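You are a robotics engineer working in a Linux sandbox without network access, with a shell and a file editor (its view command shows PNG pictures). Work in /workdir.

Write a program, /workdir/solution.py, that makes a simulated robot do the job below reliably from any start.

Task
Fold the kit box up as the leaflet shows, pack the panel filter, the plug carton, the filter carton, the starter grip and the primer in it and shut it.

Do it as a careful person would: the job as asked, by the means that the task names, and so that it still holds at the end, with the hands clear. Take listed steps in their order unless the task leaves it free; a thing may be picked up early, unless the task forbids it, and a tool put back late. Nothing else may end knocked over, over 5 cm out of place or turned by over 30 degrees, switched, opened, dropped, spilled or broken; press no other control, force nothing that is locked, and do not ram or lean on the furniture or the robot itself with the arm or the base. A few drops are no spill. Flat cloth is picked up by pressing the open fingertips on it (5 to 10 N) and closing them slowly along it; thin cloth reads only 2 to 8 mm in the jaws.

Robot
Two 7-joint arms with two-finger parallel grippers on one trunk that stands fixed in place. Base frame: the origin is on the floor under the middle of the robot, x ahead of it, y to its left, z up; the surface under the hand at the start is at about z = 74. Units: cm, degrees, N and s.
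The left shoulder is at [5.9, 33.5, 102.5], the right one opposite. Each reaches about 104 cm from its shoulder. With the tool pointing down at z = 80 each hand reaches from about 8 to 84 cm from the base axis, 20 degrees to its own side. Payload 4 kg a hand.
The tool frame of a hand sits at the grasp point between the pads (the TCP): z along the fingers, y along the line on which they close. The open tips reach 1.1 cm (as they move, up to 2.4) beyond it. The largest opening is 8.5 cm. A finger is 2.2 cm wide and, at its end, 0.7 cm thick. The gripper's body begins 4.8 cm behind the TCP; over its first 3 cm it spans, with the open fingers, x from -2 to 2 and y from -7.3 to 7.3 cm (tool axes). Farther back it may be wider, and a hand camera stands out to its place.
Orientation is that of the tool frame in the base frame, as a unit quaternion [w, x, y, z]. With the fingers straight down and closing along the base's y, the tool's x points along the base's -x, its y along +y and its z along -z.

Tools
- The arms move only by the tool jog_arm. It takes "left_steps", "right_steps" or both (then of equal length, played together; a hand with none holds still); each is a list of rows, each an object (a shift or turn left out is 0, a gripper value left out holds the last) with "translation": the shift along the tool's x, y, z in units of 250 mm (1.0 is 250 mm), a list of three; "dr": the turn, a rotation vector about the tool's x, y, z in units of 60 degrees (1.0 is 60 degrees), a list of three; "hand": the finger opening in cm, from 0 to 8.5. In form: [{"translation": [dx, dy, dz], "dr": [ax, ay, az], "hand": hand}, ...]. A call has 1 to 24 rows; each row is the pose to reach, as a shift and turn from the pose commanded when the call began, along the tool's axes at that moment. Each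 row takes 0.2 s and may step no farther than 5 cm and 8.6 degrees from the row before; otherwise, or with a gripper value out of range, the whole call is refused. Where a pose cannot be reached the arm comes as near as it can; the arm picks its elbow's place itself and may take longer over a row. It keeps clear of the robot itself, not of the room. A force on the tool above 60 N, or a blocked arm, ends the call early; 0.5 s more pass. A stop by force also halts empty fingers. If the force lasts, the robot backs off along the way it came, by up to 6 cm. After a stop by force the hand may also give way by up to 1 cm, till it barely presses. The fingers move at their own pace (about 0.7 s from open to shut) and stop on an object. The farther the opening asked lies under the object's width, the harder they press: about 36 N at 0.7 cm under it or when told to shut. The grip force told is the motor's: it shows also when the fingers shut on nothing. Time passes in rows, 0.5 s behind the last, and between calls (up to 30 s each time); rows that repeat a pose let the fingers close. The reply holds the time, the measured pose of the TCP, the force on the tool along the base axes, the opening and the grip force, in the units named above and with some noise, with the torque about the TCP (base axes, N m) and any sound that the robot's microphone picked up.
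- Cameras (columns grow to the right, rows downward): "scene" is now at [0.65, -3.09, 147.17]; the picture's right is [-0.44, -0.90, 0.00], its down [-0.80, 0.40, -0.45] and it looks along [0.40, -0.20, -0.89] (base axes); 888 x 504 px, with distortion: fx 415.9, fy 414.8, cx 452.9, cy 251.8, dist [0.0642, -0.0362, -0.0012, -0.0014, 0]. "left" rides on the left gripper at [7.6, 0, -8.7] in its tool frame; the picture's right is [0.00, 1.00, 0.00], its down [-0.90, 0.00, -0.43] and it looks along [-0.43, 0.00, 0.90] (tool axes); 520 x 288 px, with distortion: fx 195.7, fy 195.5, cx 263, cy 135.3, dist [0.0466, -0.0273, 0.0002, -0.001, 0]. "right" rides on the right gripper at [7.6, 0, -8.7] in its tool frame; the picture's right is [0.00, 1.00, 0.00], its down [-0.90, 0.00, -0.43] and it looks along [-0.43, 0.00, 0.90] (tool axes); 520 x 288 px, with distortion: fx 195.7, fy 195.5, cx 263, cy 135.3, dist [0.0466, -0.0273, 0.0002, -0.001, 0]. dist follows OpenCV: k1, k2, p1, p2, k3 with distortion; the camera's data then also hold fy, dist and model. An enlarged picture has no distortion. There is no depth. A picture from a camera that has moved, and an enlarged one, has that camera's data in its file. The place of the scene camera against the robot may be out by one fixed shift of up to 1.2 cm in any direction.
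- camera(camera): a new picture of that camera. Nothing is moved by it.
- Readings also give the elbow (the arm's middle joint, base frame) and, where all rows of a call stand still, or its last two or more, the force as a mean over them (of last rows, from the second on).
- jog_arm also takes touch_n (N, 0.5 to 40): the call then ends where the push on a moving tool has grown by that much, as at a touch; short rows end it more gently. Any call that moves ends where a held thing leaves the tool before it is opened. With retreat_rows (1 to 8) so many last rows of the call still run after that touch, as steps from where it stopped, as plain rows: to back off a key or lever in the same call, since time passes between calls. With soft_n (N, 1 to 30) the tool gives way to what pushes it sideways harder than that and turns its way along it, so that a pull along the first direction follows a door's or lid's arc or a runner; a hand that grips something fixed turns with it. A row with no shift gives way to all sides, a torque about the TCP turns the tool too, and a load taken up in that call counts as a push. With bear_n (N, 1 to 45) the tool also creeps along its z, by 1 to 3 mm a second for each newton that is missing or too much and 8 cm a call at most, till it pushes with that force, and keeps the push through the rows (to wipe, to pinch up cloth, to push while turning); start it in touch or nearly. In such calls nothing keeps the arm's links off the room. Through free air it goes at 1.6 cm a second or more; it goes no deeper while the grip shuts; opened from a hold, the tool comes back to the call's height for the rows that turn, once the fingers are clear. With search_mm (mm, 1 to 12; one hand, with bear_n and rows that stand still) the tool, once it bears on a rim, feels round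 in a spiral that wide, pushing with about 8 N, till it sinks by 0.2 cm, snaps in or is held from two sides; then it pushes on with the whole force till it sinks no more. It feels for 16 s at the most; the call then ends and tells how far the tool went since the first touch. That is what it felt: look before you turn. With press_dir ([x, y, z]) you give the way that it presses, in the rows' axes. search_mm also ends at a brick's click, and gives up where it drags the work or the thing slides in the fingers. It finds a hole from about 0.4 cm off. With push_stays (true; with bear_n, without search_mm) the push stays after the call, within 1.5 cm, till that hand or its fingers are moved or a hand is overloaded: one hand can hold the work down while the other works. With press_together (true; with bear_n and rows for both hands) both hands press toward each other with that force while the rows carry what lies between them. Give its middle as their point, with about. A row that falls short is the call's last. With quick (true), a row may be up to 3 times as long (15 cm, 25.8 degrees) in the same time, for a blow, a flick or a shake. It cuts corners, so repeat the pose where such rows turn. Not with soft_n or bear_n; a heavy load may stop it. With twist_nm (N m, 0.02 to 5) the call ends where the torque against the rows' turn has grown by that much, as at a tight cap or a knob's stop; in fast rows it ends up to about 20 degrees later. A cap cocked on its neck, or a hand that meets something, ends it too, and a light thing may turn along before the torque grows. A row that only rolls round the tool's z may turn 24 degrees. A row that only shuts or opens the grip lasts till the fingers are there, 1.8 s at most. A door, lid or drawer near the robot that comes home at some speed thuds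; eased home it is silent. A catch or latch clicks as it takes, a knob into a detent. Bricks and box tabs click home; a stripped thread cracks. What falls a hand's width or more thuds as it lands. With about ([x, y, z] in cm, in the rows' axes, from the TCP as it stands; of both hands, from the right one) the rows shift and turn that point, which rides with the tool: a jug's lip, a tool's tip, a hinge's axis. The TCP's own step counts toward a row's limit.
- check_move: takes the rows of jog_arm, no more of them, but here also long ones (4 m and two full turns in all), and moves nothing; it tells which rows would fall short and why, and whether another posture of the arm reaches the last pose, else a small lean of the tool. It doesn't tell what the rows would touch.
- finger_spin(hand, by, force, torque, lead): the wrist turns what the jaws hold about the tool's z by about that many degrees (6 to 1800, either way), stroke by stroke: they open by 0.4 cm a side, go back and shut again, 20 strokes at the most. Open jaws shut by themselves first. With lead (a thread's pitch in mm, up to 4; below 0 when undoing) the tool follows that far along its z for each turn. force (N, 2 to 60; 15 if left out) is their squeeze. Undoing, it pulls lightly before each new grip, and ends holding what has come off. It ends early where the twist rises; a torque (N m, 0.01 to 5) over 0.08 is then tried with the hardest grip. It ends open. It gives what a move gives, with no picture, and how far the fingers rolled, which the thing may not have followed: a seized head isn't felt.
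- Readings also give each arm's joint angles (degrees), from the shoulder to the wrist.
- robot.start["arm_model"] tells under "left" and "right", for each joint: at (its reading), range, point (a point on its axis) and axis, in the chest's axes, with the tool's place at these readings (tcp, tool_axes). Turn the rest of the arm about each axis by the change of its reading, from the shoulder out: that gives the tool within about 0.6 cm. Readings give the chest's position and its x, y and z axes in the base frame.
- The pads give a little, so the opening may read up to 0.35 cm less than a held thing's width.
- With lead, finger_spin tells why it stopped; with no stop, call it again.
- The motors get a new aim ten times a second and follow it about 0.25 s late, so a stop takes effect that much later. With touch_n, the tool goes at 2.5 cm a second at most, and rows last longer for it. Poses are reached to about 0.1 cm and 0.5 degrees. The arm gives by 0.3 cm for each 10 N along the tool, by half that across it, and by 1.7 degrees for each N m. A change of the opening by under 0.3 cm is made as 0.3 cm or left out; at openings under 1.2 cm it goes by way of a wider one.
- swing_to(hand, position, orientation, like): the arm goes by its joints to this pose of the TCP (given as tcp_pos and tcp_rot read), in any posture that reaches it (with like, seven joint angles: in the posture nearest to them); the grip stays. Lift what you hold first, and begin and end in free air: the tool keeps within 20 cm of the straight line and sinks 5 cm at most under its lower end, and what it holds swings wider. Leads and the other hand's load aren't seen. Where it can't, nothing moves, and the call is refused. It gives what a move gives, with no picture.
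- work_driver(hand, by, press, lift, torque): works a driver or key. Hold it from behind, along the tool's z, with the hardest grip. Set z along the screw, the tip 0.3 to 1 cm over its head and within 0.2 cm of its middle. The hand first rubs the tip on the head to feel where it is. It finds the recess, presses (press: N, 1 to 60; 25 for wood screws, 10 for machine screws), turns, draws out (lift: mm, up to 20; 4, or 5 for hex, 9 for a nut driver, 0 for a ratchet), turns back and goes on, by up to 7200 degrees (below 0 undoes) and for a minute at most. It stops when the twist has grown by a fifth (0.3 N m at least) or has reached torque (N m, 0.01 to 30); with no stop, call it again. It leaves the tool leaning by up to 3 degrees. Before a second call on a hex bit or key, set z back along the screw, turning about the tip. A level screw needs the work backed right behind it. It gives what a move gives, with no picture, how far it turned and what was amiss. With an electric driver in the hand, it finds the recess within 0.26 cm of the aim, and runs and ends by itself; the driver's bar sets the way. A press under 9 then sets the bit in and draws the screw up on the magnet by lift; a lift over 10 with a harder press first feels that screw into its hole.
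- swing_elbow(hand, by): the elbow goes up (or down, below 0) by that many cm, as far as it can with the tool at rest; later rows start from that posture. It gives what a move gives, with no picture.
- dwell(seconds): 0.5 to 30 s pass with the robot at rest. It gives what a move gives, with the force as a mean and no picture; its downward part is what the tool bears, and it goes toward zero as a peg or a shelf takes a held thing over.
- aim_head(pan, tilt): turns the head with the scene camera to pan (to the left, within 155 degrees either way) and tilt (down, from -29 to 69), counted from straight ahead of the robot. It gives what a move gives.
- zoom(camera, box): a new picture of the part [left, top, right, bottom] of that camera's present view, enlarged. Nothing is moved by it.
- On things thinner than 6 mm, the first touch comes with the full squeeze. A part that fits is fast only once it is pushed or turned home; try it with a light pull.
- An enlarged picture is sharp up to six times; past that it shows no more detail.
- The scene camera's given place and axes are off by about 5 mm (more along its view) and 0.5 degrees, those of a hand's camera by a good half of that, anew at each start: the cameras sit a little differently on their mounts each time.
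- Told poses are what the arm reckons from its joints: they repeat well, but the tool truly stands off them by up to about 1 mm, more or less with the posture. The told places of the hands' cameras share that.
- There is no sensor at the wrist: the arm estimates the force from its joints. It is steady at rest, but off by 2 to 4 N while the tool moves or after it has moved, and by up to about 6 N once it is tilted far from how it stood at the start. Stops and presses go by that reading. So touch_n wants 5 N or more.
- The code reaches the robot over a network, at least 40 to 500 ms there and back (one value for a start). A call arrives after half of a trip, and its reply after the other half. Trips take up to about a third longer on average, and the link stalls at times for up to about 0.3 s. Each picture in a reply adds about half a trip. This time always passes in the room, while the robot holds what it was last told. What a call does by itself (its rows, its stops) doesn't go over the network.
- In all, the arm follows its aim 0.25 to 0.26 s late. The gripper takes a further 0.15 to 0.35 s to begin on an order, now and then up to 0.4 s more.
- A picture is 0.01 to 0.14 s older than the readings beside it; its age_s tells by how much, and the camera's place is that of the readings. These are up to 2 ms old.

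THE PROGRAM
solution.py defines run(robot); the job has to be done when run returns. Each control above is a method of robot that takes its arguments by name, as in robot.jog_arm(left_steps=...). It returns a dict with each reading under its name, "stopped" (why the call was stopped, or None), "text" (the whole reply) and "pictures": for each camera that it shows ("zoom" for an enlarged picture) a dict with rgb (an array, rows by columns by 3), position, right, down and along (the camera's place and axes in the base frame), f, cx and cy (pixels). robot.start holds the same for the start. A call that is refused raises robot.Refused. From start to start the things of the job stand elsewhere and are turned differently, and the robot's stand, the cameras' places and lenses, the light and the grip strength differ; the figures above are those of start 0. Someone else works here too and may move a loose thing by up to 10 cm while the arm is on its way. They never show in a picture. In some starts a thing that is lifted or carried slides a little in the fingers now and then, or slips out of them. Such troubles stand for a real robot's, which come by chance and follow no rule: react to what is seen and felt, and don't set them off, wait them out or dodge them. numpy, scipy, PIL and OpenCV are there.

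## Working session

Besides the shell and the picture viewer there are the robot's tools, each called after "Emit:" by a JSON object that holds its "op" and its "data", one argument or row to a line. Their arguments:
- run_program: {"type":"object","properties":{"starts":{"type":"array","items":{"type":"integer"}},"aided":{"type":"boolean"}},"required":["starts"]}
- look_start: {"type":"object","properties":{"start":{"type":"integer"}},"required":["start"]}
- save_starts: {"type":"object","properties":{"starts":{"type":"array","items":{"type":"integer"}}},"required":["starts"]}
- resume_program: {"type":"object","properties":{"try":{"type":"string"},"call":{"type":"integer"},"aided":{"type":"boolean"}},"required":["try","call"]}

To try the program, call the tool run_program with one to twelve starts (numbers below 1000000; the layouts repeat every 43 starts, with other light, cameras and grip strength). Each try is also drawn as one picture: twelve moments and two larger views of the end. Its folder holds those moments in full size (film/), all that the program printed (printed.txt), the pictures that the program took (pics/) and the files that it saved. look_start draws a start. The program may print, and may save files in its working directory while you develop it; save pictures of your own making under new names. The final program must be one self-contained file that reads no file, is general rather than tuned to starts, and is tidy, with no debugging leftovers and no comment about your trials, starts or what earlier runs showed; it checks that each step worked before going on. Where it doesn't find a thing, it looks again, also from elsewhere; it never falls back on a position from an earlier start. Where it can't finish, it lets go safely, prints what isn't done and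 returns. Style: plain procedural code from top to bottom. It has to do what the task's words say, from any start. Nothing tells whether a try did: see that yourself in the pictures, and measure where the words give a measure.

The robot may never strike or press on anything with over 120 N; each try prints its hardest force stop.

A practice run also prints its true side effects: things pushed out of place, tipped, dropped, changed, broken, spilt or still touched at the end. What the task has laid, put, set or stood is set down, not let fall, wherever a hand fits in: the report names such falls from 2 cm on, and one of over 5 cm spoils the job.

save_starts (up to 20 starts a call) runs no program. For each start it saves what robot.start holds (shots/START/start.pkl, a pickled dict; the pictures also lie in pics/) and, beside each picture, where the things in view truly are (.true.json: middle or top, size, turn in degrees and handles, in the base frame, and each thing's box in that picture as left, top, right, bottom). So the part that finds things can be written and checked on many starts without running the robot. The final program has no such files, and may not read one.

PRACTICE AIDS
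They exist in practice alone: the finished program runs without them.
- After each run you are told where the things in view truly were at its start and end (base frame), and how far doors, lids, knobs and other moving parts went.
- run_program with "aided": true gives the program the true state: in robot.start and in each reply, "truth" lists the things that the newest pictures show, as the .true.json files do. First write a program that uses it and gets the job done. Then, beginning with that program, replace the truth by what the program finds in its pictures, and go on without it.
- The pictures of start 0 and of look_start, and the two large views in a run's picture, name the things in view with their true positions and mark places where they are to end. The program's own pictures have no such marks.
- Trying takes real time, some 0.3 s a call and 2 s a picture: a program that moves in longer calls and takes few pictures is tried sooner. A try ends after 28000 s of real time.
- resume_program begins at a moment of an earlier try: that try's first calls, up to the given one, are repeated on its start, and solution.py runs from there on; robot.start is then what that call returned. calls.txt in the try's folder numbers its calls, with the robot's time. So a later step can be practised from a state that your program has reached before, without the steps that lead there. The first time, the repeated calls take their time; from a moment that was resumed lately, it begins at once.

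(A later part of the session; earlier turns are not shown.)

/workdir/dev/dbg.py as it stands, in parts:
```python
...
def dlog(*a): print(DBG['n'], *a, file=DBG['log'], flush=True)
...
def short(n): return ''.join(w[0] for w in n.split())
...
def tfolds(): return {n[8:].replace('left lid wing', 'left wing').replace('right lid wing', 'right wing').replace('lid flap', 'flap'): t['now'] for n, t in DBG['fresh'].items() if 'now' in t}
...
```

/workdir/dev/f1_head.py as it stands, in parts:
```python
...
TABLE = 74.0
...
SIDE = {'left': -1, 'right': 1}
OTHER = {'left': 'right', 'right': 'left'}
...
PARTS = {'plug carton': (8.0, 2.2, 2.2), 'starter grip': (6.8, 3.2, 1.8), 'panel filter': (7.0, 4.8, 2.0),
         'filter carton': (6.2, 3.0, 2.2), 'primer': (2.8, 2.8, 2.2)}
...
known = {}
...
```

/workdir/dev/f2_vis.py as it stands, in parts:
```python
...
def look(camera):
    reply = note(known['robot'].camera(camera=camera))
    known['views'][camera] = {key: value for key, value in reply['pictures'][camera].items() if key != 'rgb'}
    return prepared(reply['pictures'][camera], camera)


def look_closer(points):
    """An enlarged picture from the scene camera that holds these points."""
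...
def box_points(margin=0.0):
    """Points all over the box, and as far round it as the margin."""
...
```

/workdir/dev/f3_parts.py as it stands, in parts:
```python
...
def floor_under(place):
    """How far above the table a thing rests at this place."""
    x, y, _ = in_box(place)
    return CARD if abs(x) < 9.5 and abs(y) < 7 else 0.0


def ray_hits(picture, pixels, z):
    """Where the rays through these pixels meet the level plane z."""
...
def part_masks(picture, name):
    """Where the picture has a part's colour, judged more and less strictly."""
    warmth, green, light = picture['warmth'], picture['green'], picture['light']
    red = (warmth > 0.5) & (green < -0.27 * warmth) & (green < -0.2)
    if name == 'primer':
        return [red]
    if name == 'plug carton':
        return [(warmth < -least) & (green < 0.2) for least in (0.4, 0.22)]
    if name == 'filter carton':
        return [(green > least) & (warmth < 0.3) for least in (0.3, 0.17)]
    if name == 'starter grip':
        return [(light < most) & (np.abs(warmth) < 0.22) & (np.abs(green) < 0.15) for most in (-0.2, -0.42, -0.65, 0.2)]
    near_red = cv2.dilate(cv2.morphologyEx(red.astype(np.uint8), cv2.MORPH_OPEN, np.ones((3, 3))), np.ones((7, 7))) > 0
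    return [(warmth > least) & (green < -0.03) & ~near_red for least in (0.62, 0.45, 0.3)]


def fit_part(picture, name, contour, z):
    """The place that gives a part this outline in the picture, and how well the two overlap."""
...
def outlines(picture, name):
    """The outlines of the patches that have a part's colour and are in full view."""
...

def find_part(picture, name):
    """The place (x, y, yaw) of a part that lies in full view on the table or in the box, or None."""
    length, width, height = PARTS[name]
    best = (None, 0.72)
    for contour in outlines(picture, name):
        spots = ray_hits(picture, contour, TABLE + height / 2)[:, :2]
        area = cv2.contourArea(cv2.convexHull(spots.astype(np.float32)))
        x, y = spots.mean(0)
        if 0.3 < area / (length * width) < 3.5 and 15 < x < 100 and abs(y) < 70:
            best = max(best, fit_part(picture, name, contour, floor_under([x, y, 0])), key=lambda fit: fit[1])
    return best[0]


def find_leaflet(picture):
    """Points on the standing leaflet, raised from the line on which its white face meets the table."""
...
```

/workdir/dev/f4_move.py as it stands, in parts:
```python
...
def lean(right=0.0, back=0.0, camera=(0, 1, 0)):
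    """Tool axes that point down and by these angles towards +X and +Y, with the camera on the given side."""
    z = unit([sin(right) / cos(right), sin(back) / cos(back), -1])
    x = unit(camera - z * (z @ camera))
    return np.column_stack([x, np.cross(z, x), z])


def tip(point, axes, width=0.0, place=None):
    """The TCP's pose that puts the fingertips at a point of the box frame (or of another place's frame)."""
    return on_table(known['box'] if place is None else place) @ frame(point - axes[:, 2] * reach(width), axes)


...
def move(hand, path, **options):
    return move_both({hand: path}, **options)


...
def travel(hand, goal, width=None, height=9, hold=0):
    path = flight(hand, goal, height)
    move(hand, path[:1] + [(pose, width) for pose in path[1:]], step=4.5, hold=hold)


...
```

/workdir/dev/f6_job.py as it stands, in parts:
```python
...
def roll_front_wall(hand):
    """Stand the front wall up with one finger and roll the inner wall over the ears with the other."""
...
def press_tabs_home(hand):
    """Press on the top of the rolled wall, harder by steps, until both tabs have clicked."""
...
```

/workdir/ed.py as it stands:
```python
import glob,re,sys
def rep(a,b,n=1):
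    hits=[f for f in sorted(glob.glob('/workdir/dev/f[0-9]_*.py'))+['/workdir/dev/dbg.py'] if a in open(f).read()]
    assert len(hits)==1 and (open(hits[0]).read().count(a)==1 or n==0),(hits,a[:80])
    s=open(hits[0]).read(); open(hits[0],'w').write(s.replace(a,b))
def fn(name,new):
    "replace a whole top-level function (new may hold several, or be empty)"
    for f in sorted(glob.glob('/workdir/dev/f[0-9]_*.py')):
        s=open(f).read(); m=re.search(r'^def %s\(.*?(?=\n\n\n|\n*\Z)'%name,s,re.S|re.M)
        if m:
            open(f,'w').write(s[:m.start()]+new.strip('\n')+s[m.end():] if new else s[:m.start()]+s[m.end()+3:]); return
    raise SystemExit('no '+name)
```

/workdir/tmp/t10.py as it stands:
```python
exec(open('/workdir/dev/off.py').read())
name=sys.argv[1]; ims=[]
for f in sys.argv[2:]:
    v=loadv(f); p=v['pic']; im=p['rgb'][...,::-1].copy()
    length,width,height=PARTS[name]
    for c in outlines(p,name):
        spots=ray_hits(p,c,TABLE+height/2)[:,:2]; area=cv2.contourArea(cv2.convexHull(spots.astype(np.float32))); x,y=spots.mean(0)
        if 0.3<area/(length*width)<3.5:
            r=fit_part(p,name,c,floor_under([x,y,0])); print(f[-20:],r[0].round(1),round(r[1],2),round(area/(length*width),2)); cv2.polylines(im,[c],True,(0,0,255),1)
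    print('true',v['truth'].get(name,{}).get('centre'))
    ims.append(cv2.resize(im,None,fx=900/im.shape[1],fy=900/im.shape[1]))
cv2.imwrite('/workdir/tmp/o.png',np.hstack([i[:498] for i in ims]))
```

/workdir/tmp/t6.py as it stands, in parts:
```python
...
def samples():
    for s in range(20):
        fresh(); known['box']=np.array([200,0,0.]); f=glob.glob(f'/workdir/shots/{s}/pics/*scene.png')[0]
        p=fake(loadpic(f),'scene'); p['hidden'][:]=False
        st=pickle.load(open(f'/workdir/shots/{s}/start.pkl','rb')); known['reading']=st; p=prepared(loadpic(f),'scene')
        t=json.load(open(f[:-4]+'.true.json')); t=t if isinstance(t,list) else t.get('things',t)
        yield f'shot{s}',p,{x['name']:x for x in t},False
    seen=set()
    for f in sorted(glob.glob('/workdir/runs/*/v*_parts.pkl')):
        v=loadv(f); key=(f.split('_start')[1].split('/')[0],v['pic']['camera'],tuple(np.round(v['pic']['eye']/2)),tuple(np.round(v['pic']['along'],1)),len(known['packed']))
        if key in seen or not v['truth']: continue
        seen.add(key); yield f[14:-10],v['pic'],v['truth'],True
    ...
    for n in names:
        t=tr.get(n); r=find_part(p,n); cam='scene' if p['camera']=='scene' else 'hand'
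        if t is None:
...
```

View /workdir/tmp/o.png

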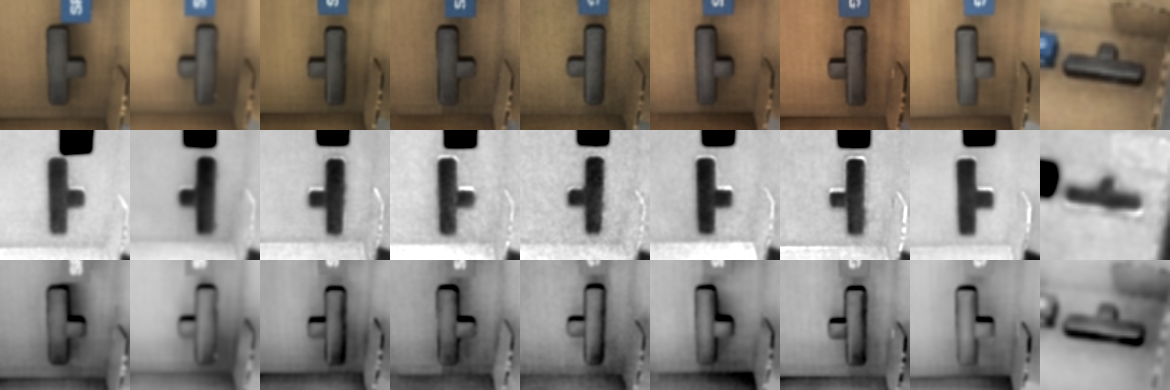

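```bash
cd /workdir && tail -5 tmp/t6.py; python3 - <<'E'
from ed import *
rep("""        return [(light < most) & (np.abs(warmth) < 0.22) & (np.abs(green) < 0.15) for most in (-0.2, -0.42, -0.65, 0.2)]
""","""        grey = (np.abs(warmth) < 0.22) & (np.abs(green) < 0.15)
        return ([grey & (light < most) for most in (-0.2, -0.42, -0.65)]
                + [(grey & (light < -0.15)) | ((light < most) & (warmth > -0.22)) for most in (-0.6, -0.8, -1.05)])
""")
fn('find_part','''def find_part(picture, name):
    """The place (x, y, yaw) of a part that lies in full view on the table or in the box, or None."""
    length, width, height = PARTS[name]
    last_seen = known['parts'].get(name, np.zeros(3))
    best = (None, 0.72)
    for contour in outlines(picture, name):
        spots = ray_hits(picture, contour, TABLE + height / 2)[:, :2]
        area = cv2.contourArea(cv2.convexHull(spots.astype(np.float32)))
        x, y = spots.mean(0)
        if 0.3 < area / (length * width) < 3.5 and known['edge'] - 1 < x < 100 and abs(y) < 70:
            place, overlap = fit_part(picture, name, contour, floor_under([x, y, 0]))
            expected = np.linalg.norm(place[:2] - last_seen[:2]) < 2
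            best = max(best, (place, overlap + 0.08 * expected), key=lambda fit: fit[1])
    return best[0]''')
E
sed -i "s/known\['box'\]=np.array(\[200,0,0.\]);/known['box']=np.array([200,0,0.]); known['parts']={}; known['edge']=18;/; s/t=tr.get(n); r=find_part(p,n);/t=tr.get(n); known['parts']={}; r=find_part(p,n);/" tmp/t6.py; time python3 tmp/t6.py starter 2>&1 | tail -30
```

```text
            continue
        e=np.linalg.norm(r[:2]-t['centre'][:2]); a=0 if n=='primer' else abs((r[2]-t['yaw']+90)%180-90)
        if cal: stat.setdefault((n,cam,'e'),[]).append(e); stat.setdefault((n,cam,'a'),[]).append(a)
        if e>(0.5 if cal else 2.6) or a>7: print(tag,cam,n,'err',round(e,2),round(a,1),'vis',vis)
for k,x in sorted(stat.items()): print(k,len(x),np.round(np.percentile(x,[50,90,100]),2))
shot14 scene starter grip err 2.6 1.0 vis True
043_start6/v290_5 hand starter grip miss [49.0, -7.0, 75.2] [ 42. 184.]
044_start13/v033_7 scene starter grip err 0.51 0.1 vis True
044_start3/v015_2 scene starter grip err 0.58 0.3 vis True
044_start3/v023_5 scene starter grip err 0.57 0.6 vis True
046_start0/v274_72 hand starter grip err 4.54 88.2 vis True
049_start13/v364_95 hand starter grip err 7.13 80.0 vis True
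050_start11/v328_85 hand starter grip err 6.29 85.1 vis False
051_start12/v351_93 hand starter grip miss [48.2, 1.9, 75.2] [219.  77.]
052_start1/v313_85 hand starter grip err 4.1 80.9 vis True
052_start7/v299_84 scene starter grip err 0.52 0.7 vis True
052_start7/v301_85 scene starter grip err 0.72 0.9 vis True
052_start7/v364_98 hand starter grip miss [46.5, 6.7, 75.2] [457. 186.]
('starter grip', 'hand', 'a') 72 [ 0.91  3.3  88.21]
('starter grip', 'hand', 'e') 72 [0.16 0.34 7.13]
('starter grip', 'hand', 'miss') 3 [1. 1. 1.]
('starter grip', 'scene', 'a') 24 [0.71 1.71 2.6 ]
('starter grip', 'scene', 'e') 24 [0.21 0.56 0.72]
real	1m21.163s
user	1m20.747s
sys	0m0.551s
```

```bash
cd /workdir && python3 - <<'E'
from ed import *
fn('part_masks','''def close_to(mask, size):
    """The pixels on and round the solid patches of a mask."""
    solid = cv2.morphologyEx(mask.astype(np.uint8), cv2.MORPH_OPEN, np.ones((3, 3)))
    return cv2.dilate(solid, np.ones((size, size))) > 0


def part_masks(picture, name):
    """Where the picture has a part's colour, judged more and less strictly."""
    warmth, green, light = picture['warmth'], picture['green'], picture['light']
    red = (warmth > 0.5) & (green < -0.27 * warmth) & (green < -0.2)
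    if name == 'primer':
        return [red]
    if name == 'plug carton':
        return [(warmth < -least) & (green < 0.2) for least in (0.4, 0.22)]
    if name == 'filter carton':
        return [(green > least) & (warmth < 0.3) for least in (0.3, 0.17)]
    if name == 'starter grip':
        grey = (np.abs(warmth) < 0.22) & (np.abs(green) < 0.15)
        tops = [grey & (light < most) for most in (-0.2, -0.42, -0.65)]
        flanks = close_to(tops[0], 9) & (warmth > -0.22)
        return tops + [tops[0] | (flanks & (light < most)) for most in (-0.6, -0.8, -1.05)]
    return [(warmth > least) & (green < -0.03) & ~close_to(red, 7) for least in (0.62, 0.45, 0.3)]''')
E
time python3 tmp/t6.py starter 2>&1 | tail -30
```

```text
shot14 scene starter grip err 2.6 1.0 vis True
043_start6/v290_5 hand starter grip miss [49.0, -7.0, 75.2] [ 42. 184.]
044_start13/v033_7 scene starter grip err 0.51 0.1 vis True
044_start3/v015_2 scene starter grip err 0.58 0.3 vis True
044_start3/v023_5 scene starter grip err 0.57 0.6 vis True
046_start0/v274_72 hand starter grip miss [45.4, -8.7, 75.2] [218. 259.]
046_start13/v031_5 hand starter grip err 34.83 89.2 vis False
049_start13/v364_95 hand starter grip miss [47.2, 0.1, 75.2] [453. 151.]
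051_start12/v270_79 hand starter grip err 52.31 14.6 vis False
052_start1/v313_85 hand starter grip miss [48.0, 0.2, 75.2] [187. 252.]
052_start7/v299_84 scene starter grip err 0.52 0.7 vis True
052_start7/v301_85 scene starter grip err 0.72 0.9 vis True
052_start7/v309_87 hand starter grip err 0.53 0.9 vis True
052_start7/v364_98 hand starter grip err 0.86 0.4 vis True
('starter grip', 'hand', 'a') 72 [ 1.05  4.18 89.2 ]
('starter grip', 'hand', 'e') 72 [ 0.22  0.42 52.31]
('starter grip', 'hand', 'miss') 4 [1. 1. 1.]
('starter grip', 'scene', 'a') 24 [0.76 2.36 3.03]
('starter grip', 'scene', 'e') 24 [0.24 0.56 0.72]
real	1m11.791s
user	1m11.730s
sys	0m0.460s
```

```bash
cd /workdir && python3 tmp/t10.py 'starter grip' runs/046_start13/v031_5*parts.pkl runs/051_start12/v270_79_parts.pkl | awk '$(NF-1)>0.68 || /true/'
```

```text
t13/v031_5_parts.pkl [ 33.7  18.  -39.8] 0.73 1.35
t13/v031_5_parts.pkl [ 33.1  18.4 -41.3] 0.72 1.11
true [33.1, -16.8, 74.9]
12/v270_79_parts.pkl [ 37.7  22.7 167.6] 0.73 0.86
12/v270_79_parts.pkl [ 37.7  22.7 167.9] 0.72 0.84
true [69.1, -19.1, 74.9]
```

View /workdir/tmp/o.png

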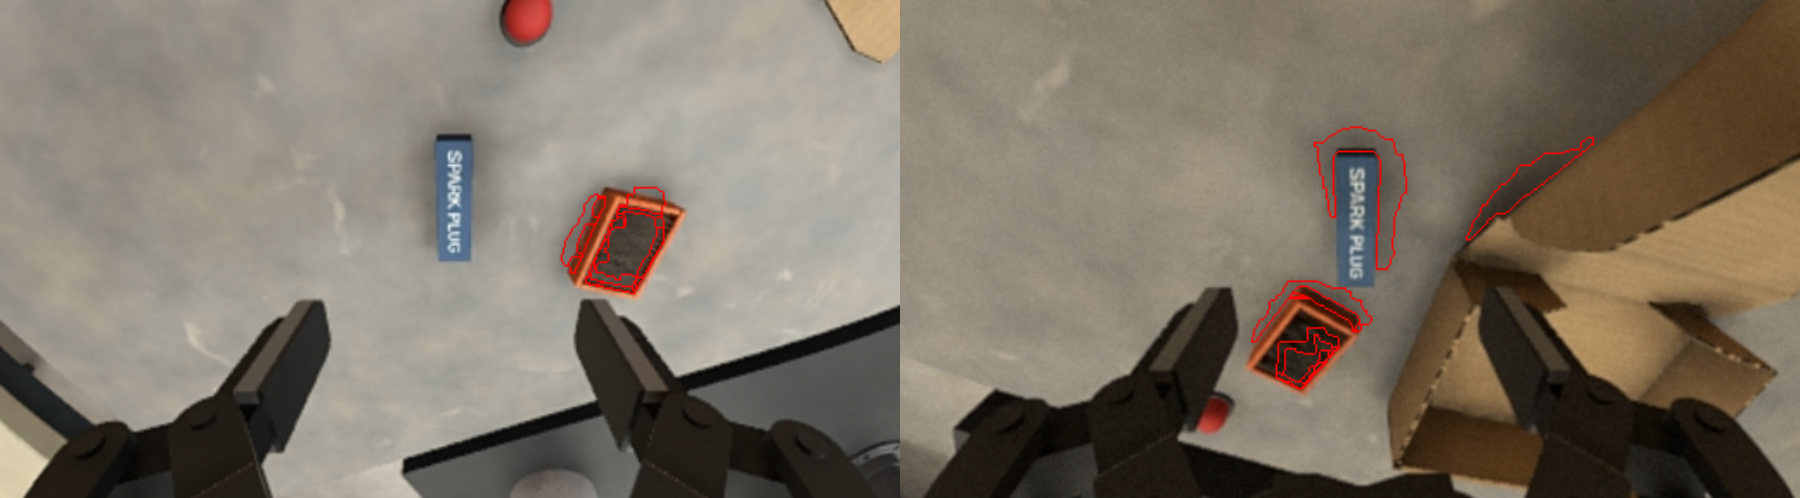

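```bash
cd /workdir && python3 - <<'E'
from ed import *
rep("""        grey = (np.abs(warmth) < 0.22) & (np.abs(green) < 0.15)
        tops = [grey & (light < most) for most in (-0.2, -0.42, -0.65)]
        flanks = close_to(tops[0], 9) & (warmth > -0.22)
        return tops + [tops[0] | (flanks & (light < most)) for most in (-0.6, -0.8, -1.05)]
    return [(warmth > least) & (green < -0.03) & ~close_to(red, 7) for least in (0.62, 0.45, 0.3)]""",
"""        in_filter = binary_fill_holes(cv2.dilate(orange[0].astype(np.uint8), np.ones((3, 3))))
        grey = (np.abs(warmth) < 0.22) & (np.abs(green) < 0.15) & ~in_filter
        tops = [grey & (light < most) for most in (-0.2, -0.42, -0.65)]
        card_tinted = close_to(tops[0], 9) & (warmth > 0.2) & ~in_filter
        return tops + [tops[0] | (card_tinted & (light < most)) for most in (-0.6, -0.8, -1.05)]
    return orange""")
rep("""    if name == 'primer':
        return [red]
""","""    orange = [(warmth > least) & (green < -0.03) & ~close_to(red, 7) for least in (0.62, 0.45, 0.3)]
    if name == 'primer':
        return [red]
""")
E
time python3 tmp/t6.py starter 2>&1 | tail -30
```

```text
shot14 scene starter grip err 2.6 1.0 vis True
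043_start6/v290_5 hand starter grip miss [49.0, -7.0, 75.2] [ 42. 184.]
044_start13/v033_7 scene starter grip err 0.51 0.1 vis True
044_start3/v015_2 scene starter grip err 0.58 0.3 vis True
044_start3/v023_5 scene starter grip err 0.57 0.6 vis True
046_start0/v274_72 hand starter grip miss [45.4, -8.7, 75.2] [218. 259.]
049_start13/v364_95 hand starter grip miss [47.2, 0.1, 75.2] [453. 151.]
052_start1/v313_85 hand starter grip miss [48.0, 0.2, 75.2] [187. 252.]
052_start7/v299_84 scene starter grip err 0.52 0.7 vis True
052_start7/v301_85 scene starter grip err 0.72 0.9 vis True
052_start7/v309_87 hand starter grip err 0.53 0.9 vis True
052_start7/v364_98 hand starter grip err 0.83 1.5 vis True
('starter grip', 'hand', 'a') 70 [1.05 3.78 6.82]
('starter grip', 'hand', 'e') 70 [0.2  0.38 0.83]
('starter grip', 'hand', 'miss') 4 [1. 1. 1.]
('starter grip', 'scene', 'a') 24 [0.76 2.36 3.03]
('starter grip', 'scene', 'e') 24 [0.24 0.56 0.72]
real	1m0.216s
user	1m0.183s
sys	0m0.395s
```

```bash
cd /workdir && for s in 4 16 1 5 7; do grep "roll_front_wall\|press_tabs" runs/052_start$s/log.txt | sed -n '1p;8,20p' | sed 's/\.0\b//g; s/fold_front_wall\///; s/, /,/g' | cut -c1-110 | awk -v s=$s 'NR<=(s==4||s==16?1:12)'; done; cat dev/c1.py
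```

```text
146    . roll_front_wall/travel l[-0.1,-10.3,9] F[0,1,1] w8.47/0 r[2.4,3,0.8] F[-0,3,24] w0/22
146    . roll_front_wall/travel l[-0,-10.3,9] F[1,1,1] w8.5/0 r[2.5,2.9,0.8] F[1,5,25] w0/32
146    . roll_front_wall/travel l[-2.6,3.1,0.8] F[1,4,24] w0/15 r[0.1,-10.3,9.2] F[1,1,1] w8.49/0
153    . roll_front_wall l[-2.7,3.1,0.8] F[1,6,24] w0/15 r[-0.1,-5.7,2.8] F[3,3,4] w3.51/2
154    . roll_front_wall l[-2.6,2.6,0.8] F[-1,-0,25] w0/15 r[-0.1,-5.8,2.4] F[-0,11,0] w2.16/6
155    . roll_front_wall l[-2.6,2.4,0.8] F[-1,-1,26] w0/15 r[-0.1,-6.4,2.3] F[-0,11,1] w1.41/12
156    . press_tabs_home l[-6.1,-7,6.7] F[-0,-0,1] w0/20
157    . press_tabs_home l[-6,-6.8,6] F[-1,-1,8] w0/20
158    . press_tabs_home l[-6,-6.6,5.9] F[-1,-2,4] w0/20
159    . press_tabs_home l[-6,-6.6,6] F[1,1,2] w0/20 r[-0,-6.8,2.2] F[-0,-2,-1] w1.05/4
160    . press_tabs_home l[-5.9,-6.7,6] F[1,-2,4] w0/15
161    . press_tabs_home l[-5.9,-6.7,6] F[1,-1,4] w0/15 r[0.1,-6.8,2.2] F[2,3,-2] w0.99/3
162    . press_tabs_home l[-5.9,-6.6,5.9] F[-3,-2,22] w0/15
163    . press_tabs_home l[-5.9,-6.6,5.8] F[-4,-3,28] w0/15
146    . roll_front_wall/travel l[-0.1,-10.3,9] F[-2,-2,1] w8.47/0 r[2.5,3,0.9] F[0,5,16] w0/21
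153    . roll_front_wall l[-0,-4.8,4.1] F[-5,3,24] w3.91/12 r[2.6,3.1,0.9] F[-1,9,16] w0/21
154    . roll_front_wall l[-0,-4.9,4.2] F[-4,11,30] w2.89/28 r[2.6,3.1,0.9] F[-0,9,16] w0/21
155    . roll_front_wall l[0,-5.1,3.9] F[-5,14,25] w2.7/28 r[2.6,2.9,0.9] F[2,5,19] w0/21
156    . press_tabs_home r[2.5,2.9,3.5] F[1,1,-4] w0/25
157    . press_tabs_home l[0.1,-6.7,2.6] F[-1,1,7] w1.56/21 r[2.5,2.9,3.5] F[1,1,-4] w0/25
158    . press_tabs_home r[5.9,-6.9,6.8] F[2,1,-4] w0/25
159    . press_tabs_home r[6,-6.7,6.2] F[1,2,8] w0/25
160    . press_tabs_home r[5.9,-6.5,6] F[4,-2,18] w0/24
161    . press_tabs_home r[6,-6.3,5.8] F[2,2,0] w0/25
162    . press_tabs_home l[0,-7,2.3] F[-1,-4,4] w0.95/3 r[6,-6.1,5.8] F[1,3,-1] w0/25
163    . press_tabs_home r[6,-6,5.2] F[3,3,12] w0/25
146    . roll_front_wall/travel l[0.1,-10.5,9] F[-0,0,1] w8.47/0 r[2.4,2.8,0.8] F[1,4,19] w0/24
153    . roll_front_wall l[0,-6.3,3.2] F[-3,3,16] w1.99/26 r[2.4,2.8,0.9] F[1,2,18] w0/24
154    . press_tabs_home r[5.9,-6.9,7] F[0,-2,1] w0/28
155    . press_tabs_home r[5.9,-6.8,6.1] F[-0,-1,5] w0/24
156    . press_tabs_home r[5.9,-6.7,6] F[1,-4,16] w0/24
157    . press_tabs_home r[5.9,-6.7,6] F[-0,-2,2] w0/28
158    . press_tabs_home l[0,-6.9,2.1] F[-1,-1,1] w0.91/3 r[5.9,-6.7,6] F[0,-2,2] w0/28
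159    . press_tabs_home r[5.8,-6.6,5.8] F[7,-7,26] w0/24
160    . press_tabs_home r[5.8,-6.5,5.8] F[8,-7,32] w0/24
161    . press_tabs_home r[5.9,-6.7,6.6] F[0,-1,-2] w0/28
def custom():
    hand='left'; axes = lean(camera=(-1, 0, 0)); x,y,z,width=(-12.1,0,0.7,8.5)
    def at(up, place=None): return tip([x, y, z + up], axes, width, place)
    start=known['box'].copy(); goal=np.array([47,0,-105.])
    for t in np.linspace(0,1,7):
        move(hand,[at(-2.2,between(start,goal,t))],step=1,turn=3,hold=2)
        m=measured(hand); a=known['aims'][hand]
        dlog('YAW',r1(np.degrees(np.arctan2(m[1,1],m[0,1]))),r1(np.degrees(np.arctan2(a[1,1],a[0,1]))),'tilt',r1(m[:3,2],3),known['reading']['left_moment'],known['reading']['left_joint angles'])
        look('left')
```

```bash
cd /workdir && cat > dev/c2.py <<'E'
def probe(tag=''):
    look('scene'); t=tfolds()
    look_closer(box_points(0)); t={**t,**tfolds()}
    dlog('PROBE',tag,' '.join(f"{short(n)}={a:.0f}" for n,a in t.items() if n in('front wall','wall top','inner wall') or 'front ear' in n or 'side' in n),'clicks',known['clicks'])
def custom():
    hand = 'left' if 'right' in known['holding'] else 'right'
    def at(y, z, tilt, width=8.5, span=None):
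        axes = lean(0, tilt, (SIDE[hand], 0, 0))
        return tip(np.array([0, y, z]) + axes[:, 1] * np.sign(axes[1, 1]) * (span or width) / 2, axes, width), width
    travel(hand, at(-14, 7, 30)[0], 8.5, hold=2)
    move(hand, [at(-13.5, 1, 30)], hold=1)
    move(hand, [at(-11.6, 1, 30), at(-10.9, 2, 32), at(-10.1, 2.9, 34), at(-9.1, 3.8, 36), at(-7.1, 4.5, 38)], step=0.5, hold=1); probe('up')
    move(hand, [at(-7.1, 4.5, 38, width) for width in np.linspace(8.5, 3.5, 13)], hold=3); probe('closed')
    move(hand, [at(-7.4, 3.9, 30, 3.5), at(-7.4, 3, 18, 3.5)], step=0.4, turn=4, hold=1); probe('18')
    move(hand, [at(-7.4, 2.6, 4, 3.5)], step=0.4, turn=4, hold=1); probe('4')
    move(hand, [at(-7.35, 2.3, 0, width) for width in (3.1, 2.7, 2.3, 1.9)], step=0.4, hold=3); probe('1.9')
    move(hand, [at(-7.35, 1.7, 0, 1.5, 1.8), at(-7.35, 1.1, 0, 0.2, 1.3)], step=0.3, hold=4); probe('0.2')
    move(hand, [at(-7.35, 1.1, 0, 0.2, 1.0)], hold=10); probe('wait')
    move(hand, [at(-7.35, 1.1, 0, 0.2, 1.0)], hold=10); probe('wait')
E
./mk from=052_start4:145:3 with=dev/c2.py
```

```text
(no output)
```

Emit:
{"op": "resume_program", "data": {
  "try": "052_start4",
  "call": 145,
  "aided": true
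}}

```text
start 4: the program ran to its end; ended at 361 s after 26 calls; force stops 0; side effects: kit box is still touched; kit box front is still touched; kit box inner is still touched; picture: runs/053_start4/film.png
truly, at the start (base frame, cm): kit box middle [42.8, 16.9, 74.1], turned -103.0 degrees; panel filter middle [47.4, 37.5, 75.0], turned -94.0 degrees; kit box inside top [42.9, 16.9, 74.3], turned -103.0 degrees; plug carton middle [35.9, 37.9, 75.1], turned 20.0 degrees; filter carton middle [32.8, -19.3, 75.1], turned 25.0 degrees; starter grip middle [47.7, -16.7, 74.9], turned -161.0 degrees; primer middle [76.7, 19.6, 75.1], turned 24.0 degrees; kit box right back ear middle [49.3, 3.0, 74.1], turned to 0.0 degrees (shut 90.0, open 0.0); kit box right side middle [40.0, 5.1, 74.1], turned to 0.0 degrees (shut 90.0, open 0.0); kit box right lid wing middle [58.7, 1.8, 74.1], turned to 0.0 degrees (shut 90.0, open 0.0); kit box right front ear middle [30.5, 7.4, 74.1], turned to -0.0 degrees (shut 90.0, open 0.0); kit box back wall middle [52.1, 14.7, 74.1], turned to -0.0 degrees (shut 90.0, open 0.0); kit box lid middle [61.0, 12.6, 74.1], turned to -0.0 degrees (shut 90.0, open 0.0); kit box left side middle [45.6, 28.7, 74.1], turned to 0.0 degrees (shut 90.0, open 0.0); kit box front wall middle [33.4, 19.2, 74.1], turned to -0.0 degrees (shut 90.0, open 0.0); kit box left front ear middle [36.1, 31.0, 74.1], turned to -0.0 degrees (shut 90.0, open 0.0)
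truly, at the end (base frame, cm): kit box middle [51.8, 8.3, 74.1], turned -101.0 degrees; panel filter middle [52.5, 37.5, 75.0], turned -97.0 degrees; kit box inside top [51.9, 8.2, 74.3], turned -101.0 degrees; plug carton middle [35.9, 37.9, 75.1], turned 20.0 degrees; filter carton middle [32.8, -19.3, 75.1], turned 25.0 degrees; starter grip middle [47.7, -16.7, 74.9], turned -161.0 degrees; primer middle [76.7, 19.6, 75.1], turned 24.0 degrees; kit box wall top middle [45.1, 9.6, 79.2], turned to 60.2 degrees (shut 90.0, open 0.0); kit box inner wall middle [45.4, 9.5, 77.0], turned to 119.3 degrees (shut 90.0, open 0.0); kit box front wall middle [44.8, 9.6, 76.6], turned to 90.5 degrees (shut 90.0, open 0.0); kit box right back ear middle [57.5, 0.0, 76.7], turned to 81.8 degrees (shut 90.0, open 0.0); kit box right side middle [49.9, -1.3, 76.6], turned to 87.9 degrees (shut 90.0, open 0.0); kit box left front ear middle [46.4, 16.3, 76.7], turned to 90.0 degrees (shut 90.0, open 0.0); kit box right front ear middle [43.8, 2.9, 76.7], turned to 90.0 degrees (shut 90.0, open 0.0); kit box back wall middle [61.2, 6.4, 74.1], turned to 0.0 degrees (shut 90.0, open 0.0); kit box left back ear middle [60.1, 13.8, 76.7], turned to 83.1 degrees (shut 90.0, open 0.0)
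truly, parts that move: kit box right back ear turns from 90 (shut) to 0 (open) degrees: 0 at the start, -36.9 to 157.7 on the way, 81.8 at the end; kit box right side turns from 90 (shut) to 0 (open) degrees: 0 at the start, 0 to 149.8 on the way, 87.9 at the end; kit box right lid wing turns from 90 (shut) to 0 (open) degrees: 0 at the start, 0 to 0 on the way, 0 at the end; kit box right front ear turns from 90 (shut) to 0 (open) degrees: -0 at the start, -37 to 158 on the way, 90 at the end; kit box back wall turns from 90 (shut) to 0 (open) degrees: -0 at the start, -0 to 0.1 on the way, 0 at the end; kit box lid turns from 90 (shut) to 0 (open) degrees: -0 at the start, -0 to -0 on the way, -0 at the end; kit box left side turns from 90 (shut) to 0 (open) degrees: 0 at the start, 0 to 149 on the way, 87.9 at the end; kit box front wall turns from 90 (shut) to 0 (open) degrees: -0 at the start, -0 to 91.5 on the way, 90.5 at the end
171 end t=360
```

```bash
cd /workdir && ./lg 053 all | sed 's/, /,/g; s/custom\///' | cut -c1-140
```

```text
146    . travel l[-0.1,-10.3,8.9] F[1,1,-0] w8.47/0 r[2.5,3,0.8] F[-0,3,24] w0/21
147    . run/custom l[-0.1,-9.8,3] F[0,2,1] w8.47/0 r[2.5,3,0.8] F[-0,3,24] w0/22
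148    . run/custom l[-0.1,-4.2,6.8] F[1,-6,-6] w8.55/2 r[2.5,3,0.8] F[-1,5,24] w0/22
150 PROBE up iw=70 wt=4 fw=85 rs=76 lfe=88 rfe=88 clicks 0
151    . run/custom l[-0.1,-6,5.5] F[-1,-5,-1] w3.6/4 r[2.5,3.1,0.8] F[-0,5,24] w0/22
153 PROBE closed wt=3 iw=76 fw=86 rs=76 lfe=89 rfe=89 clicks 0
154    . run/custom l[-0.1,-5.3,5] F[-4,-6,28] w3.88/10 r[2.5,3.1,0.8] F[-0,4,24] w0/22
156 PROBE 18 wt=7 iw=86 fw=92 rs=79 lfe=96 rfe=96 clicks 0
157    . run/custom l[-0.1,-5.4,3.7] F[-4,-6,18] w3.88/10 r[2.5,3.1,0.8] F[0,4,24] w0/22
159 PROBE 4 wt=15 iw=112 fw=91 rs=83 lfe=91 rfe=91 ls=83 clicks 0
160    . run/custom l[-0.1,-6,3.4] F[-3,-5,20] w2.4/15 r[2.5,3.1,0.8] F[-0,4,24] w0/22
162 PROBE 1.9 wt=25 iw=118 fw=90 rs=85 lfe=91 rfe=91 ls=85 clicks 0
163    . run/custom l[-0.1,-6.8,2.1] F[-2,-9,21] w0.93/18 r[2.5,3.1,0.8] F[-0,4,23] w0/22
165 PROBE 0.2 wt=59 iw=120 fw=90 rs=88 lfe=90 rfe=90 ls=88 clicks 0
166    . run/custom l[-0,-6.8,2] F[-1,-6,21] w0.93/18 r[2.5,3.1,0.8] F[-0,4,24] w0/22
168 PROBE wait wt=60 iw=119 fw=90 rs=88 lfe=90 rfe=90 ls=88 clicks 0
169    . run/custom l[-0,-6.8,2] F[-1,-7,20] w0.93/18 r[2.5,3.1,0.8] F[0,4,24] w0/22
171 PROBE wait wt=60 iw=119 fw=90 rs=88 lfe=90 rfe=90 ls=88 clicks 0
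171 PRINT end t=360
```

```bash
cd /workdir && python3 - <<'E'
from ed import *
fn('roll_front_wall','''def roll_front_wall(hand):
    """Stand the front wall up with one finger, roll the inner wall over the ears with the other, and pinch the two."""
    def at(y, z, tilt, width=8.5):
        axes = lean(0, tilt, (SIDE[hand], 0, 0))
        return tip(np.array([0, y, z]) + axes[:, 1] * np.sign(axes[1, 1]) * max(width, 1.1) / 2, axes, width), width

    travel(hand, at(-14, 7, 30)[0], 8.5, hold=2)
    move(hand, [at(-13.5, 1, 30)], hold=1)
    move(hand, [at(-11.6, 1, 30), at(-10.9, 2, 32), at(-10.1, 2.9, 34), at(-9.1, 3.8, 36), at(-7.1, 4.5, 38)], step=0.5, hold=1)
    move(hand, [at(-7.1, 4.5, 38, width) for width in np.linspace(8.5, 3.5, 13)], hold=3)
    move(hand, [at(-7.4, 3.9, 30, 3.5), at(-7.4, 3, 18, 3.5)], step=0.4, turn=4, hold=1)
    move(hand, [at(-7.4, 2.6, 4, 3.5)], step=0.4, turn=4, hold=1)
    move(hand, [at(-7.35, 2.3, 0, width) for width in (3.1, 2.7, 2.3, 1.9)], step=0.4, hold=3)
    move(hand, [at(-7.35, 1.9, 0, 1.5), at(-7.35, 1.4, 0, 0.2)], step=0.3, hold=6)''')
E
cat > dev/c2.py <<'E'
def probe(tag=''):
    look('scene'); t=tfolds()
    look_closer(box_points(0)); t={**t,**tfolds()}
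    dlog('PROBE',tag,' '.join(f"{short(n)}={a:.0f}" for n,a in t.items() if n in('front wall','wall top','inner wall') or 'front ear' in n or 'side' in n),'clicks',known['clicks'])
def custom():
    hand = 'left' if 'right' in known['holding'] else 'right'
    roll_front_wall(hand); probe('rolled')
    press_tabs_home(OTHER[hand]); probe('pressed')
E
./mk from=052_start4:145:3 with=dev/c2.py
```

```text
(no output)
```

Emit:
{"op": "resume_program", "data": {
  "try": "052_start4",
  "call": 145,
  "aided": true
}}

```text
start 4: the program ran to its end; ended at 373 s after 25 calls; force stops 0; side effects: kit box front is still touched; kit box inner is still touched; picture: runs/054_start4/film.png
truly, at the start (base frame, cm): kit box middle [42.8, 16.9, 74.1], turned -103.0 degrees; panel filter middle [47.4, 37.5, 75.0], turned -94.0 degrees; kit box inside top [42.9, 16.9, 74.3], turned -103.0 degrees; plug carton middle [35.9, 37.9, 75.1], turned 20.0 degrees; filter carton middle [32.8, -19.3, 75.1], turned 25.0 degrees; starter grip middle [47.7, -16.7, 74.9], turned -161.0 degrees; primer middle [76.7, 19.6, 75.1], turned 24.0 degrees; kit box right back ear middle [49.3, 3.0, 74.1], turned to 0.0 degrees (shut 90.0, open 0.0); kit box right side middle [40.0, 5.1, 74.1], turned to 0.0 degrees (shut 90.0, open 0.0); kit box right lid wing middle [58.7, 1.8, 74.1], turned to 0.0 degrees (shut 90.0, open 0.0); kit box right front ear middle [30.5, 7.4, 74.1], turned to -0.0 degrees (shut 90.0, open 0.0); kit box back wall middle [52.1, 14.7, 74.1], turned to -0.0 degrees (shut 90.0, open 0.0); kit box lid middle [61.0, 12.6, 74.1], turned to -0.0 degrees (shut 90.0, open 0.0); kit box left side middle [45.6, 28.7, 74.1], turned to 0.0 degrees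 (shut 90.0, open 0.0); kit box front wall middle [33.4, 19.2, 74.1], turned to -0.0 degrees (shut 90.0, open 0.0); kit box left front ear middle [36.1, 31.0, 74.1], turned to -0.0 degrees (shut 90.0, open 0.0)
truly, at the end (base frame, cm): kit box middle [52.2, 8.3, 74.2], turned -100.0 degrees; panel filter middle [52.5, 37.5, 75.0], turned -97.0 degrees; kit box inside top [52.3, 8.2, 74.4], turned -100.0 degrees; plug carton middle [35.9, 37.9, 75.1], turned 20.0 degrees; filter carton middle [32.8, -19.3, 75.1], turned 25.0 degrees; starter grip middle [47.7, -16.7, 74.9], turned -161.0 degrees; primer middle [76.7, 19.6, 75.1], turned 24.0 degrees; kit box wall top middle [45.4, 9.5, 79.2], turned to 65.9 degrees (shut 90.0, open 0.0); kit box inner wall middle [45.7, 9.4, 76.9], turned to 114.0 degrees (shut 90.0, open 0.0); kit box front wall middle [45.1, 9.6, 76.6], turned to 90.2 degrees (shut 90.0, open 0.0); kit box right front ear middle [44.2, 2.9, 76.6], turned to 89.7 degrees (shut 90.0, open 0.0); kit box left front ear middle [46.7, 16.1, 76.6], turned to 89.7 degrees (shut 90.0, open 0.0); kit box right side middle [50.4, -1.2, 76.7], turned to 90.3 degrees (shut 90.0, open 0.0); kit box left side middle [53.9, 17.7, 76.7], turned to 90.3 degrees (shut 90.0, open 0.0); kit box right back ear middle [58.0, 0.2, 76.7], turned to 81.7 degrees (shut 90.0, open 0.0); kit box left back ear middle [60.5, 13.8, 76.7], turned to 82.9 degrees (shut 90.0, open 0.0)
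truly, parts that move: kit box right back ear turns from 90 (shut) to 0 (open) degrees: 0 at the start, 0 to 82.2 on the way, 81.7 at the end; kit box right side turns from 90 (shut) to 0 (open) degrees: 0 at the start, 0 to 90.4 on the way, 90.3 at the end; kit box right lid wing turns from 90 (shut) to 0 (open) degrees: 0 at the start, 0 to 0 on the way, 0 at the end; kit box right front ear turns from 90 (shut) to 0 (open) degrees: -0 at the start, -0 to 106.5 on the way, 89.7 at the end; kit box back wall turns from 90 (shut) to 0 (open) degrees: -0 at the start, -0.7 to -0 on the way, -0.7 at the end; kit box lid turns from 90 (shut) to 0 (open) degrees: -0 at the start, -0 to -0 on the way, -0 at the end; kit box left side turns from 90 (shut) to 0 (open) degrees: 0 at the start, 0 to 90.3 on the way, 90.3 at the end; kit box front wall turns from 90 (shut) to 0 (open) degrees: -0 at the start, -0 to 91.9 on the way, 90.2 at the end
170 end t=372
```

```bash
cd /workdir && ./lg 054 152 200 | sed 's/, /,/g; s/custom\///' | cut -c1-140; ./mk from=052_start5:145:3 with=dev/c2.py
```

```text
152    . roll_front_wall l[0,-4.8,4.8] F[-4,4,19] w3.73/7 r[2.5,3.1,0.8] F[-1,4,24] w0/22
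153    . roll_front_wall l[0,-4.3,4.7] F[-4,6,30] w3.92/11 r[2.5,3.1,0.8] F[-1,4,24] w0/22
154   TXT stopped in row 6 (left hand): the held thing left the tool; the commanded pose is now the measured one
154    . roll_front_wall l[0.1,-5.6,3] F[-0,1,2] w2/3 r[2.6,2.9,0.9] F[1,-2,2] w0/26
155    . roll_front_wall r[2.5,2.9,0.8] F[2,1,28] w0/22
156    . roll_front_wall l[0.1,-5.8,2.8] F[-0,7,10] w2/5 r[2.5,2.9,0.8] F[2,1,27] w0/22
157    . roll_front_wall l[0.1,-6,2.3] F[-0,10,17] w1.15/27 r[2.5,2.9,0.8] F[2,1,27] w0/22
159 PROBE rolled wt=56 iw=123 fw=91 rs=90 rfe=90 lfe=90 ls=90 clicks 0
160    . press_tabs_home r[6,-6.8,6.7] F[-0,-1,2] w0/26
161    . press_tabs_home r[5.8,-6.7,5.9] F[-0,-2,7] w0/25
162    . press_tabs_home r[5.8,-6.6,5.8] F[3,-5,20] w0/26
163    . press_tabs_home r[5.8,-6.6,5.8] F[6,-7,28] w0/26
164    . press_tabs_home r[5.8,-6.6,5.8] F[7,-7,34] w0/26
165    . press_tabs_home r[5.8,-6.6,5.8] F[9,-9,41] w0/26
166    . press_tabs_home r[5.8,-6.6,5.8] F[10,-10,43] w0/26
167    . press_tabs_home r[5.8,-6.6,5.8] F[10,-10,47] w0/26
168    . press_tabs_home r[5.9,-6.6,6.8] F[-0,2,0] w0/26
170 PROBE pressed wt=66 iw=114 fw=90 rfe=90 lfe=90 rs=90 ls=90 clicks 0
170 PRINT end t=372
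```

Emit:
{"op": "resume_program", "data": {
  "try": "052_start5",
  "call": 145,
  "aided": true
}}

```text
start 5: the program ran to its end; ended at 342 s after 20 calls; force stops 0; side effects: kit box front is still touched; kit box inner is still touched; picture: runs/055_start5/film.png
truly, at the start (base frame, cm): kit box middle [47.2, 8.2, 74.1], turned -81.0 degrees; panel filter middle [50.3, 31.0, 75.0], turned 139.0 degrees; kit box inside top [47.4, 8.2, 74.3], turned -81.0 degrees; plug carton middle [41.3, 30.8, 75.1], turned -113.0 degrees; filter carton middle [47.8, -18.4, 75.1], turned -59.0 degrees; starter grip middle [43.0, -29.0, 74.9], turned -49.0 degrees; primer middle [32.8, 34.6, 75.1], turned -155.0 degrees; kit box left back ear middle [54.8, 21.6, 74.1], turned to 0.0 degrees (shut 90.0, open 0.0); kit box left side middle [45.3, 20.1, 74.1], turned to 0.0 degrees (shut 90.0, open 0.0); kit box left lid wing middle [64.3, 22.1, 74.1], turned to 0.0 degrees (shut 90.0, open 0.0); kit box left front ear middle [35.7, 18.6, 74.1], turned to -0.0 degrees (shut 90.0, open 0.0); kit box back wall middle [56.7, 9.7, 74.1], turned to -0.0 degrees (shut 90.0, open 0.0); kit box right side middle [49.2, -3.8, 74.1], turned to 0.0 degrees (shut 90.0, open 0.0); kit box right front ear middle [39.5, -5.3, 74.1], turned to -0.0 degrees (shut 90.0, open 0.0); kit box lid middle [65.7, 11.1, 74.1], turned to -0.0 degrees (shut 90.0, open 0.0); kit box right back ear middle [58.6, -2.3, 74.1], turned to 0.0 degrees (shut 90.0, open 0.0)
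truly, at the end (base frame, cm): kit box middle [52.0, 8.0, 74.2], turned -82.0 degrees; panel filter middle [50.3, 31.0, 75.0], turned 139.0 degrees; kit box inside top [52.2, 8.0, 74.3], turned -82.0 degrees; plug carton middle [41.3, 30.8, 75.1], turned -113.0 degrees; filter carton middle [47.8, -18.4, 75.1], turned -59.0 degrees; starter grip middle [43.0, -29.0, 74.9], turned -49.0 degrees; primer middle [32.8, 34.6, 75.1], turned -155.0 degrees; kit box wall top middle [45.2, 7.0, 79.1], turned to 79.5 degrees (shut 90.0, open 0.0); kit box inner wall middle [45.6, 7.0, 76.8], turned to 100.9 degrees (shut 90.0, open 0.0); kit box front wall middle [44.9, 7.0, 76.6], turned to 89.7 degrees (shut 90.0, open 0.0); kit box right front ear middle [46.2, 0.3, 76.7], turned to 89.6 degrees (shut 90.0, open 0.0); kit box left front ear middle [44.3, 13.7, 76.7], turned to 89.6 degrees (shut 90.0, open 0.0); kit box right side middle [53.4, -1.6, 76.6], turned to 88.8 degrees (shut 90.0, open 0.0); kit box left side middle [50.6, 17.6, 76.6], turned to 88.8 degrees (shut 90.0, open 0.0); kit box right back ear middle [60.2, 2.1, 76.7], turned to 81.6 degrees (shut 90.0, open 0.0); kit box left back ear middle [58.1, 15.9, 76.7], turned to 84.0 degrees (shut 90.0, open 0.0)
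truly, parts that move: kit box left back ear turns from 90 (shut) to 0 (open) degrees: 0 at the start, -47.6 to 156.2 on the way, 84 at the end; kit box left side turns from 90 (shut) to 0 (open) degrees: 0 at the start, 0 to 152.8 on the way, 88.8 at the end; kit box left lid wing turns from 90 (shut) to 0 (open) degrees: 0 at the start, 0 to 0 on the way, 0 at the end; kit box left front ear turns from 90 (shut) to 0 (open) degrees: -0 at the start, -47.6 to 158.5 on the way, 89.6 at the end; kit box back wall turns from 90 (shut) to 0 (open) degrees: -0 at the start, -0 to -0 on the way, 0 at the end; kit box right side turns from 90 (shut) to 0 (open) degrees: 0 at the start, 0 to 149.7 on the way, 88.8 at the end; kit box right front ear turns from 90 (shut) to 0 (open) degrees: -0 at the start, -36.7 to 157.7 on the way, 89.6 at the end; kit box lid turns from 90 (shut) to 0 (open) degrees: -0 at the start, -0 to -0 on the way, -0 at the end
165 end t=342
```

```bash
cd /workdir && ./lg 055 149 200 | sed 's/, /,/g; s/custom\///' | cut -c1-140
```

```text
149    . roll_front_wall l[-0.1,-5.8,5.4] F[-1,-4,1] w3.65/2 r[2.5,3.1,0.9] F[-2,7,17] w0/21
150    . roll_front_wall l[-0.1,-5.3,5] F[-6,-6,30] w3.5/8 r[2.5,3.1,0.9] F[-1,8,15] w0/21
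151    . roll_front_wall l[-0,-5.2,3.8] F[-4,-3,21] w3.88/9 r[2.5,3.1,0.9] F[-1,7,15] w0/21
152    . roll_front_wall l[-0.1,-5.9,3.4] F[-4,-3,23] w2.36/14 r[2.6,3.1,0.9] F[-1,7,15] w0/21
153    . roll_front_wall l[-0,-6.5,2.4] F[-3,-5,21] w0.99/22 r[2.6,3.1,0.9] F[-1,7,15] w0/22
155 PROBE rolled wt=57 iw=122 fw=91 rs=88 rfe=90 lfe=90 clicks 0
156    . press_tabs_home r[6,-6.9,6.8] F[1,2,-2] w0/25
157    . press_tabs_home r[6,-6.8,6] F[0,-0,3] w0/25
158    . press_tabs_home r[6,-6.8,5.9] F[5,-7,18] w0/25
159    . press_tabs_home r[6,-6.7,5.9] F[5,-8,24] w0/25
160    . press_tabs_home r[6,-6.7,5.8] F[6,-10,29] w0/21
161    . press_tabs_home r[6,-6.6,5.8] F[7,-10,34] w0/21
162   TXT heard: click,click
162    . press_tabs_home r[6,-6.6,5.8] F[8,-12,38] w0/21
163    . press_tabs_home r[6.1,-6.7,6.8] F[1,2,-5] w0/25
165 PROBE pressed wt=80 iw=101 fw=90 rfe=90 lfe=90 rs=89 ls=89 clicks 2
165 PRINT end t=342
```

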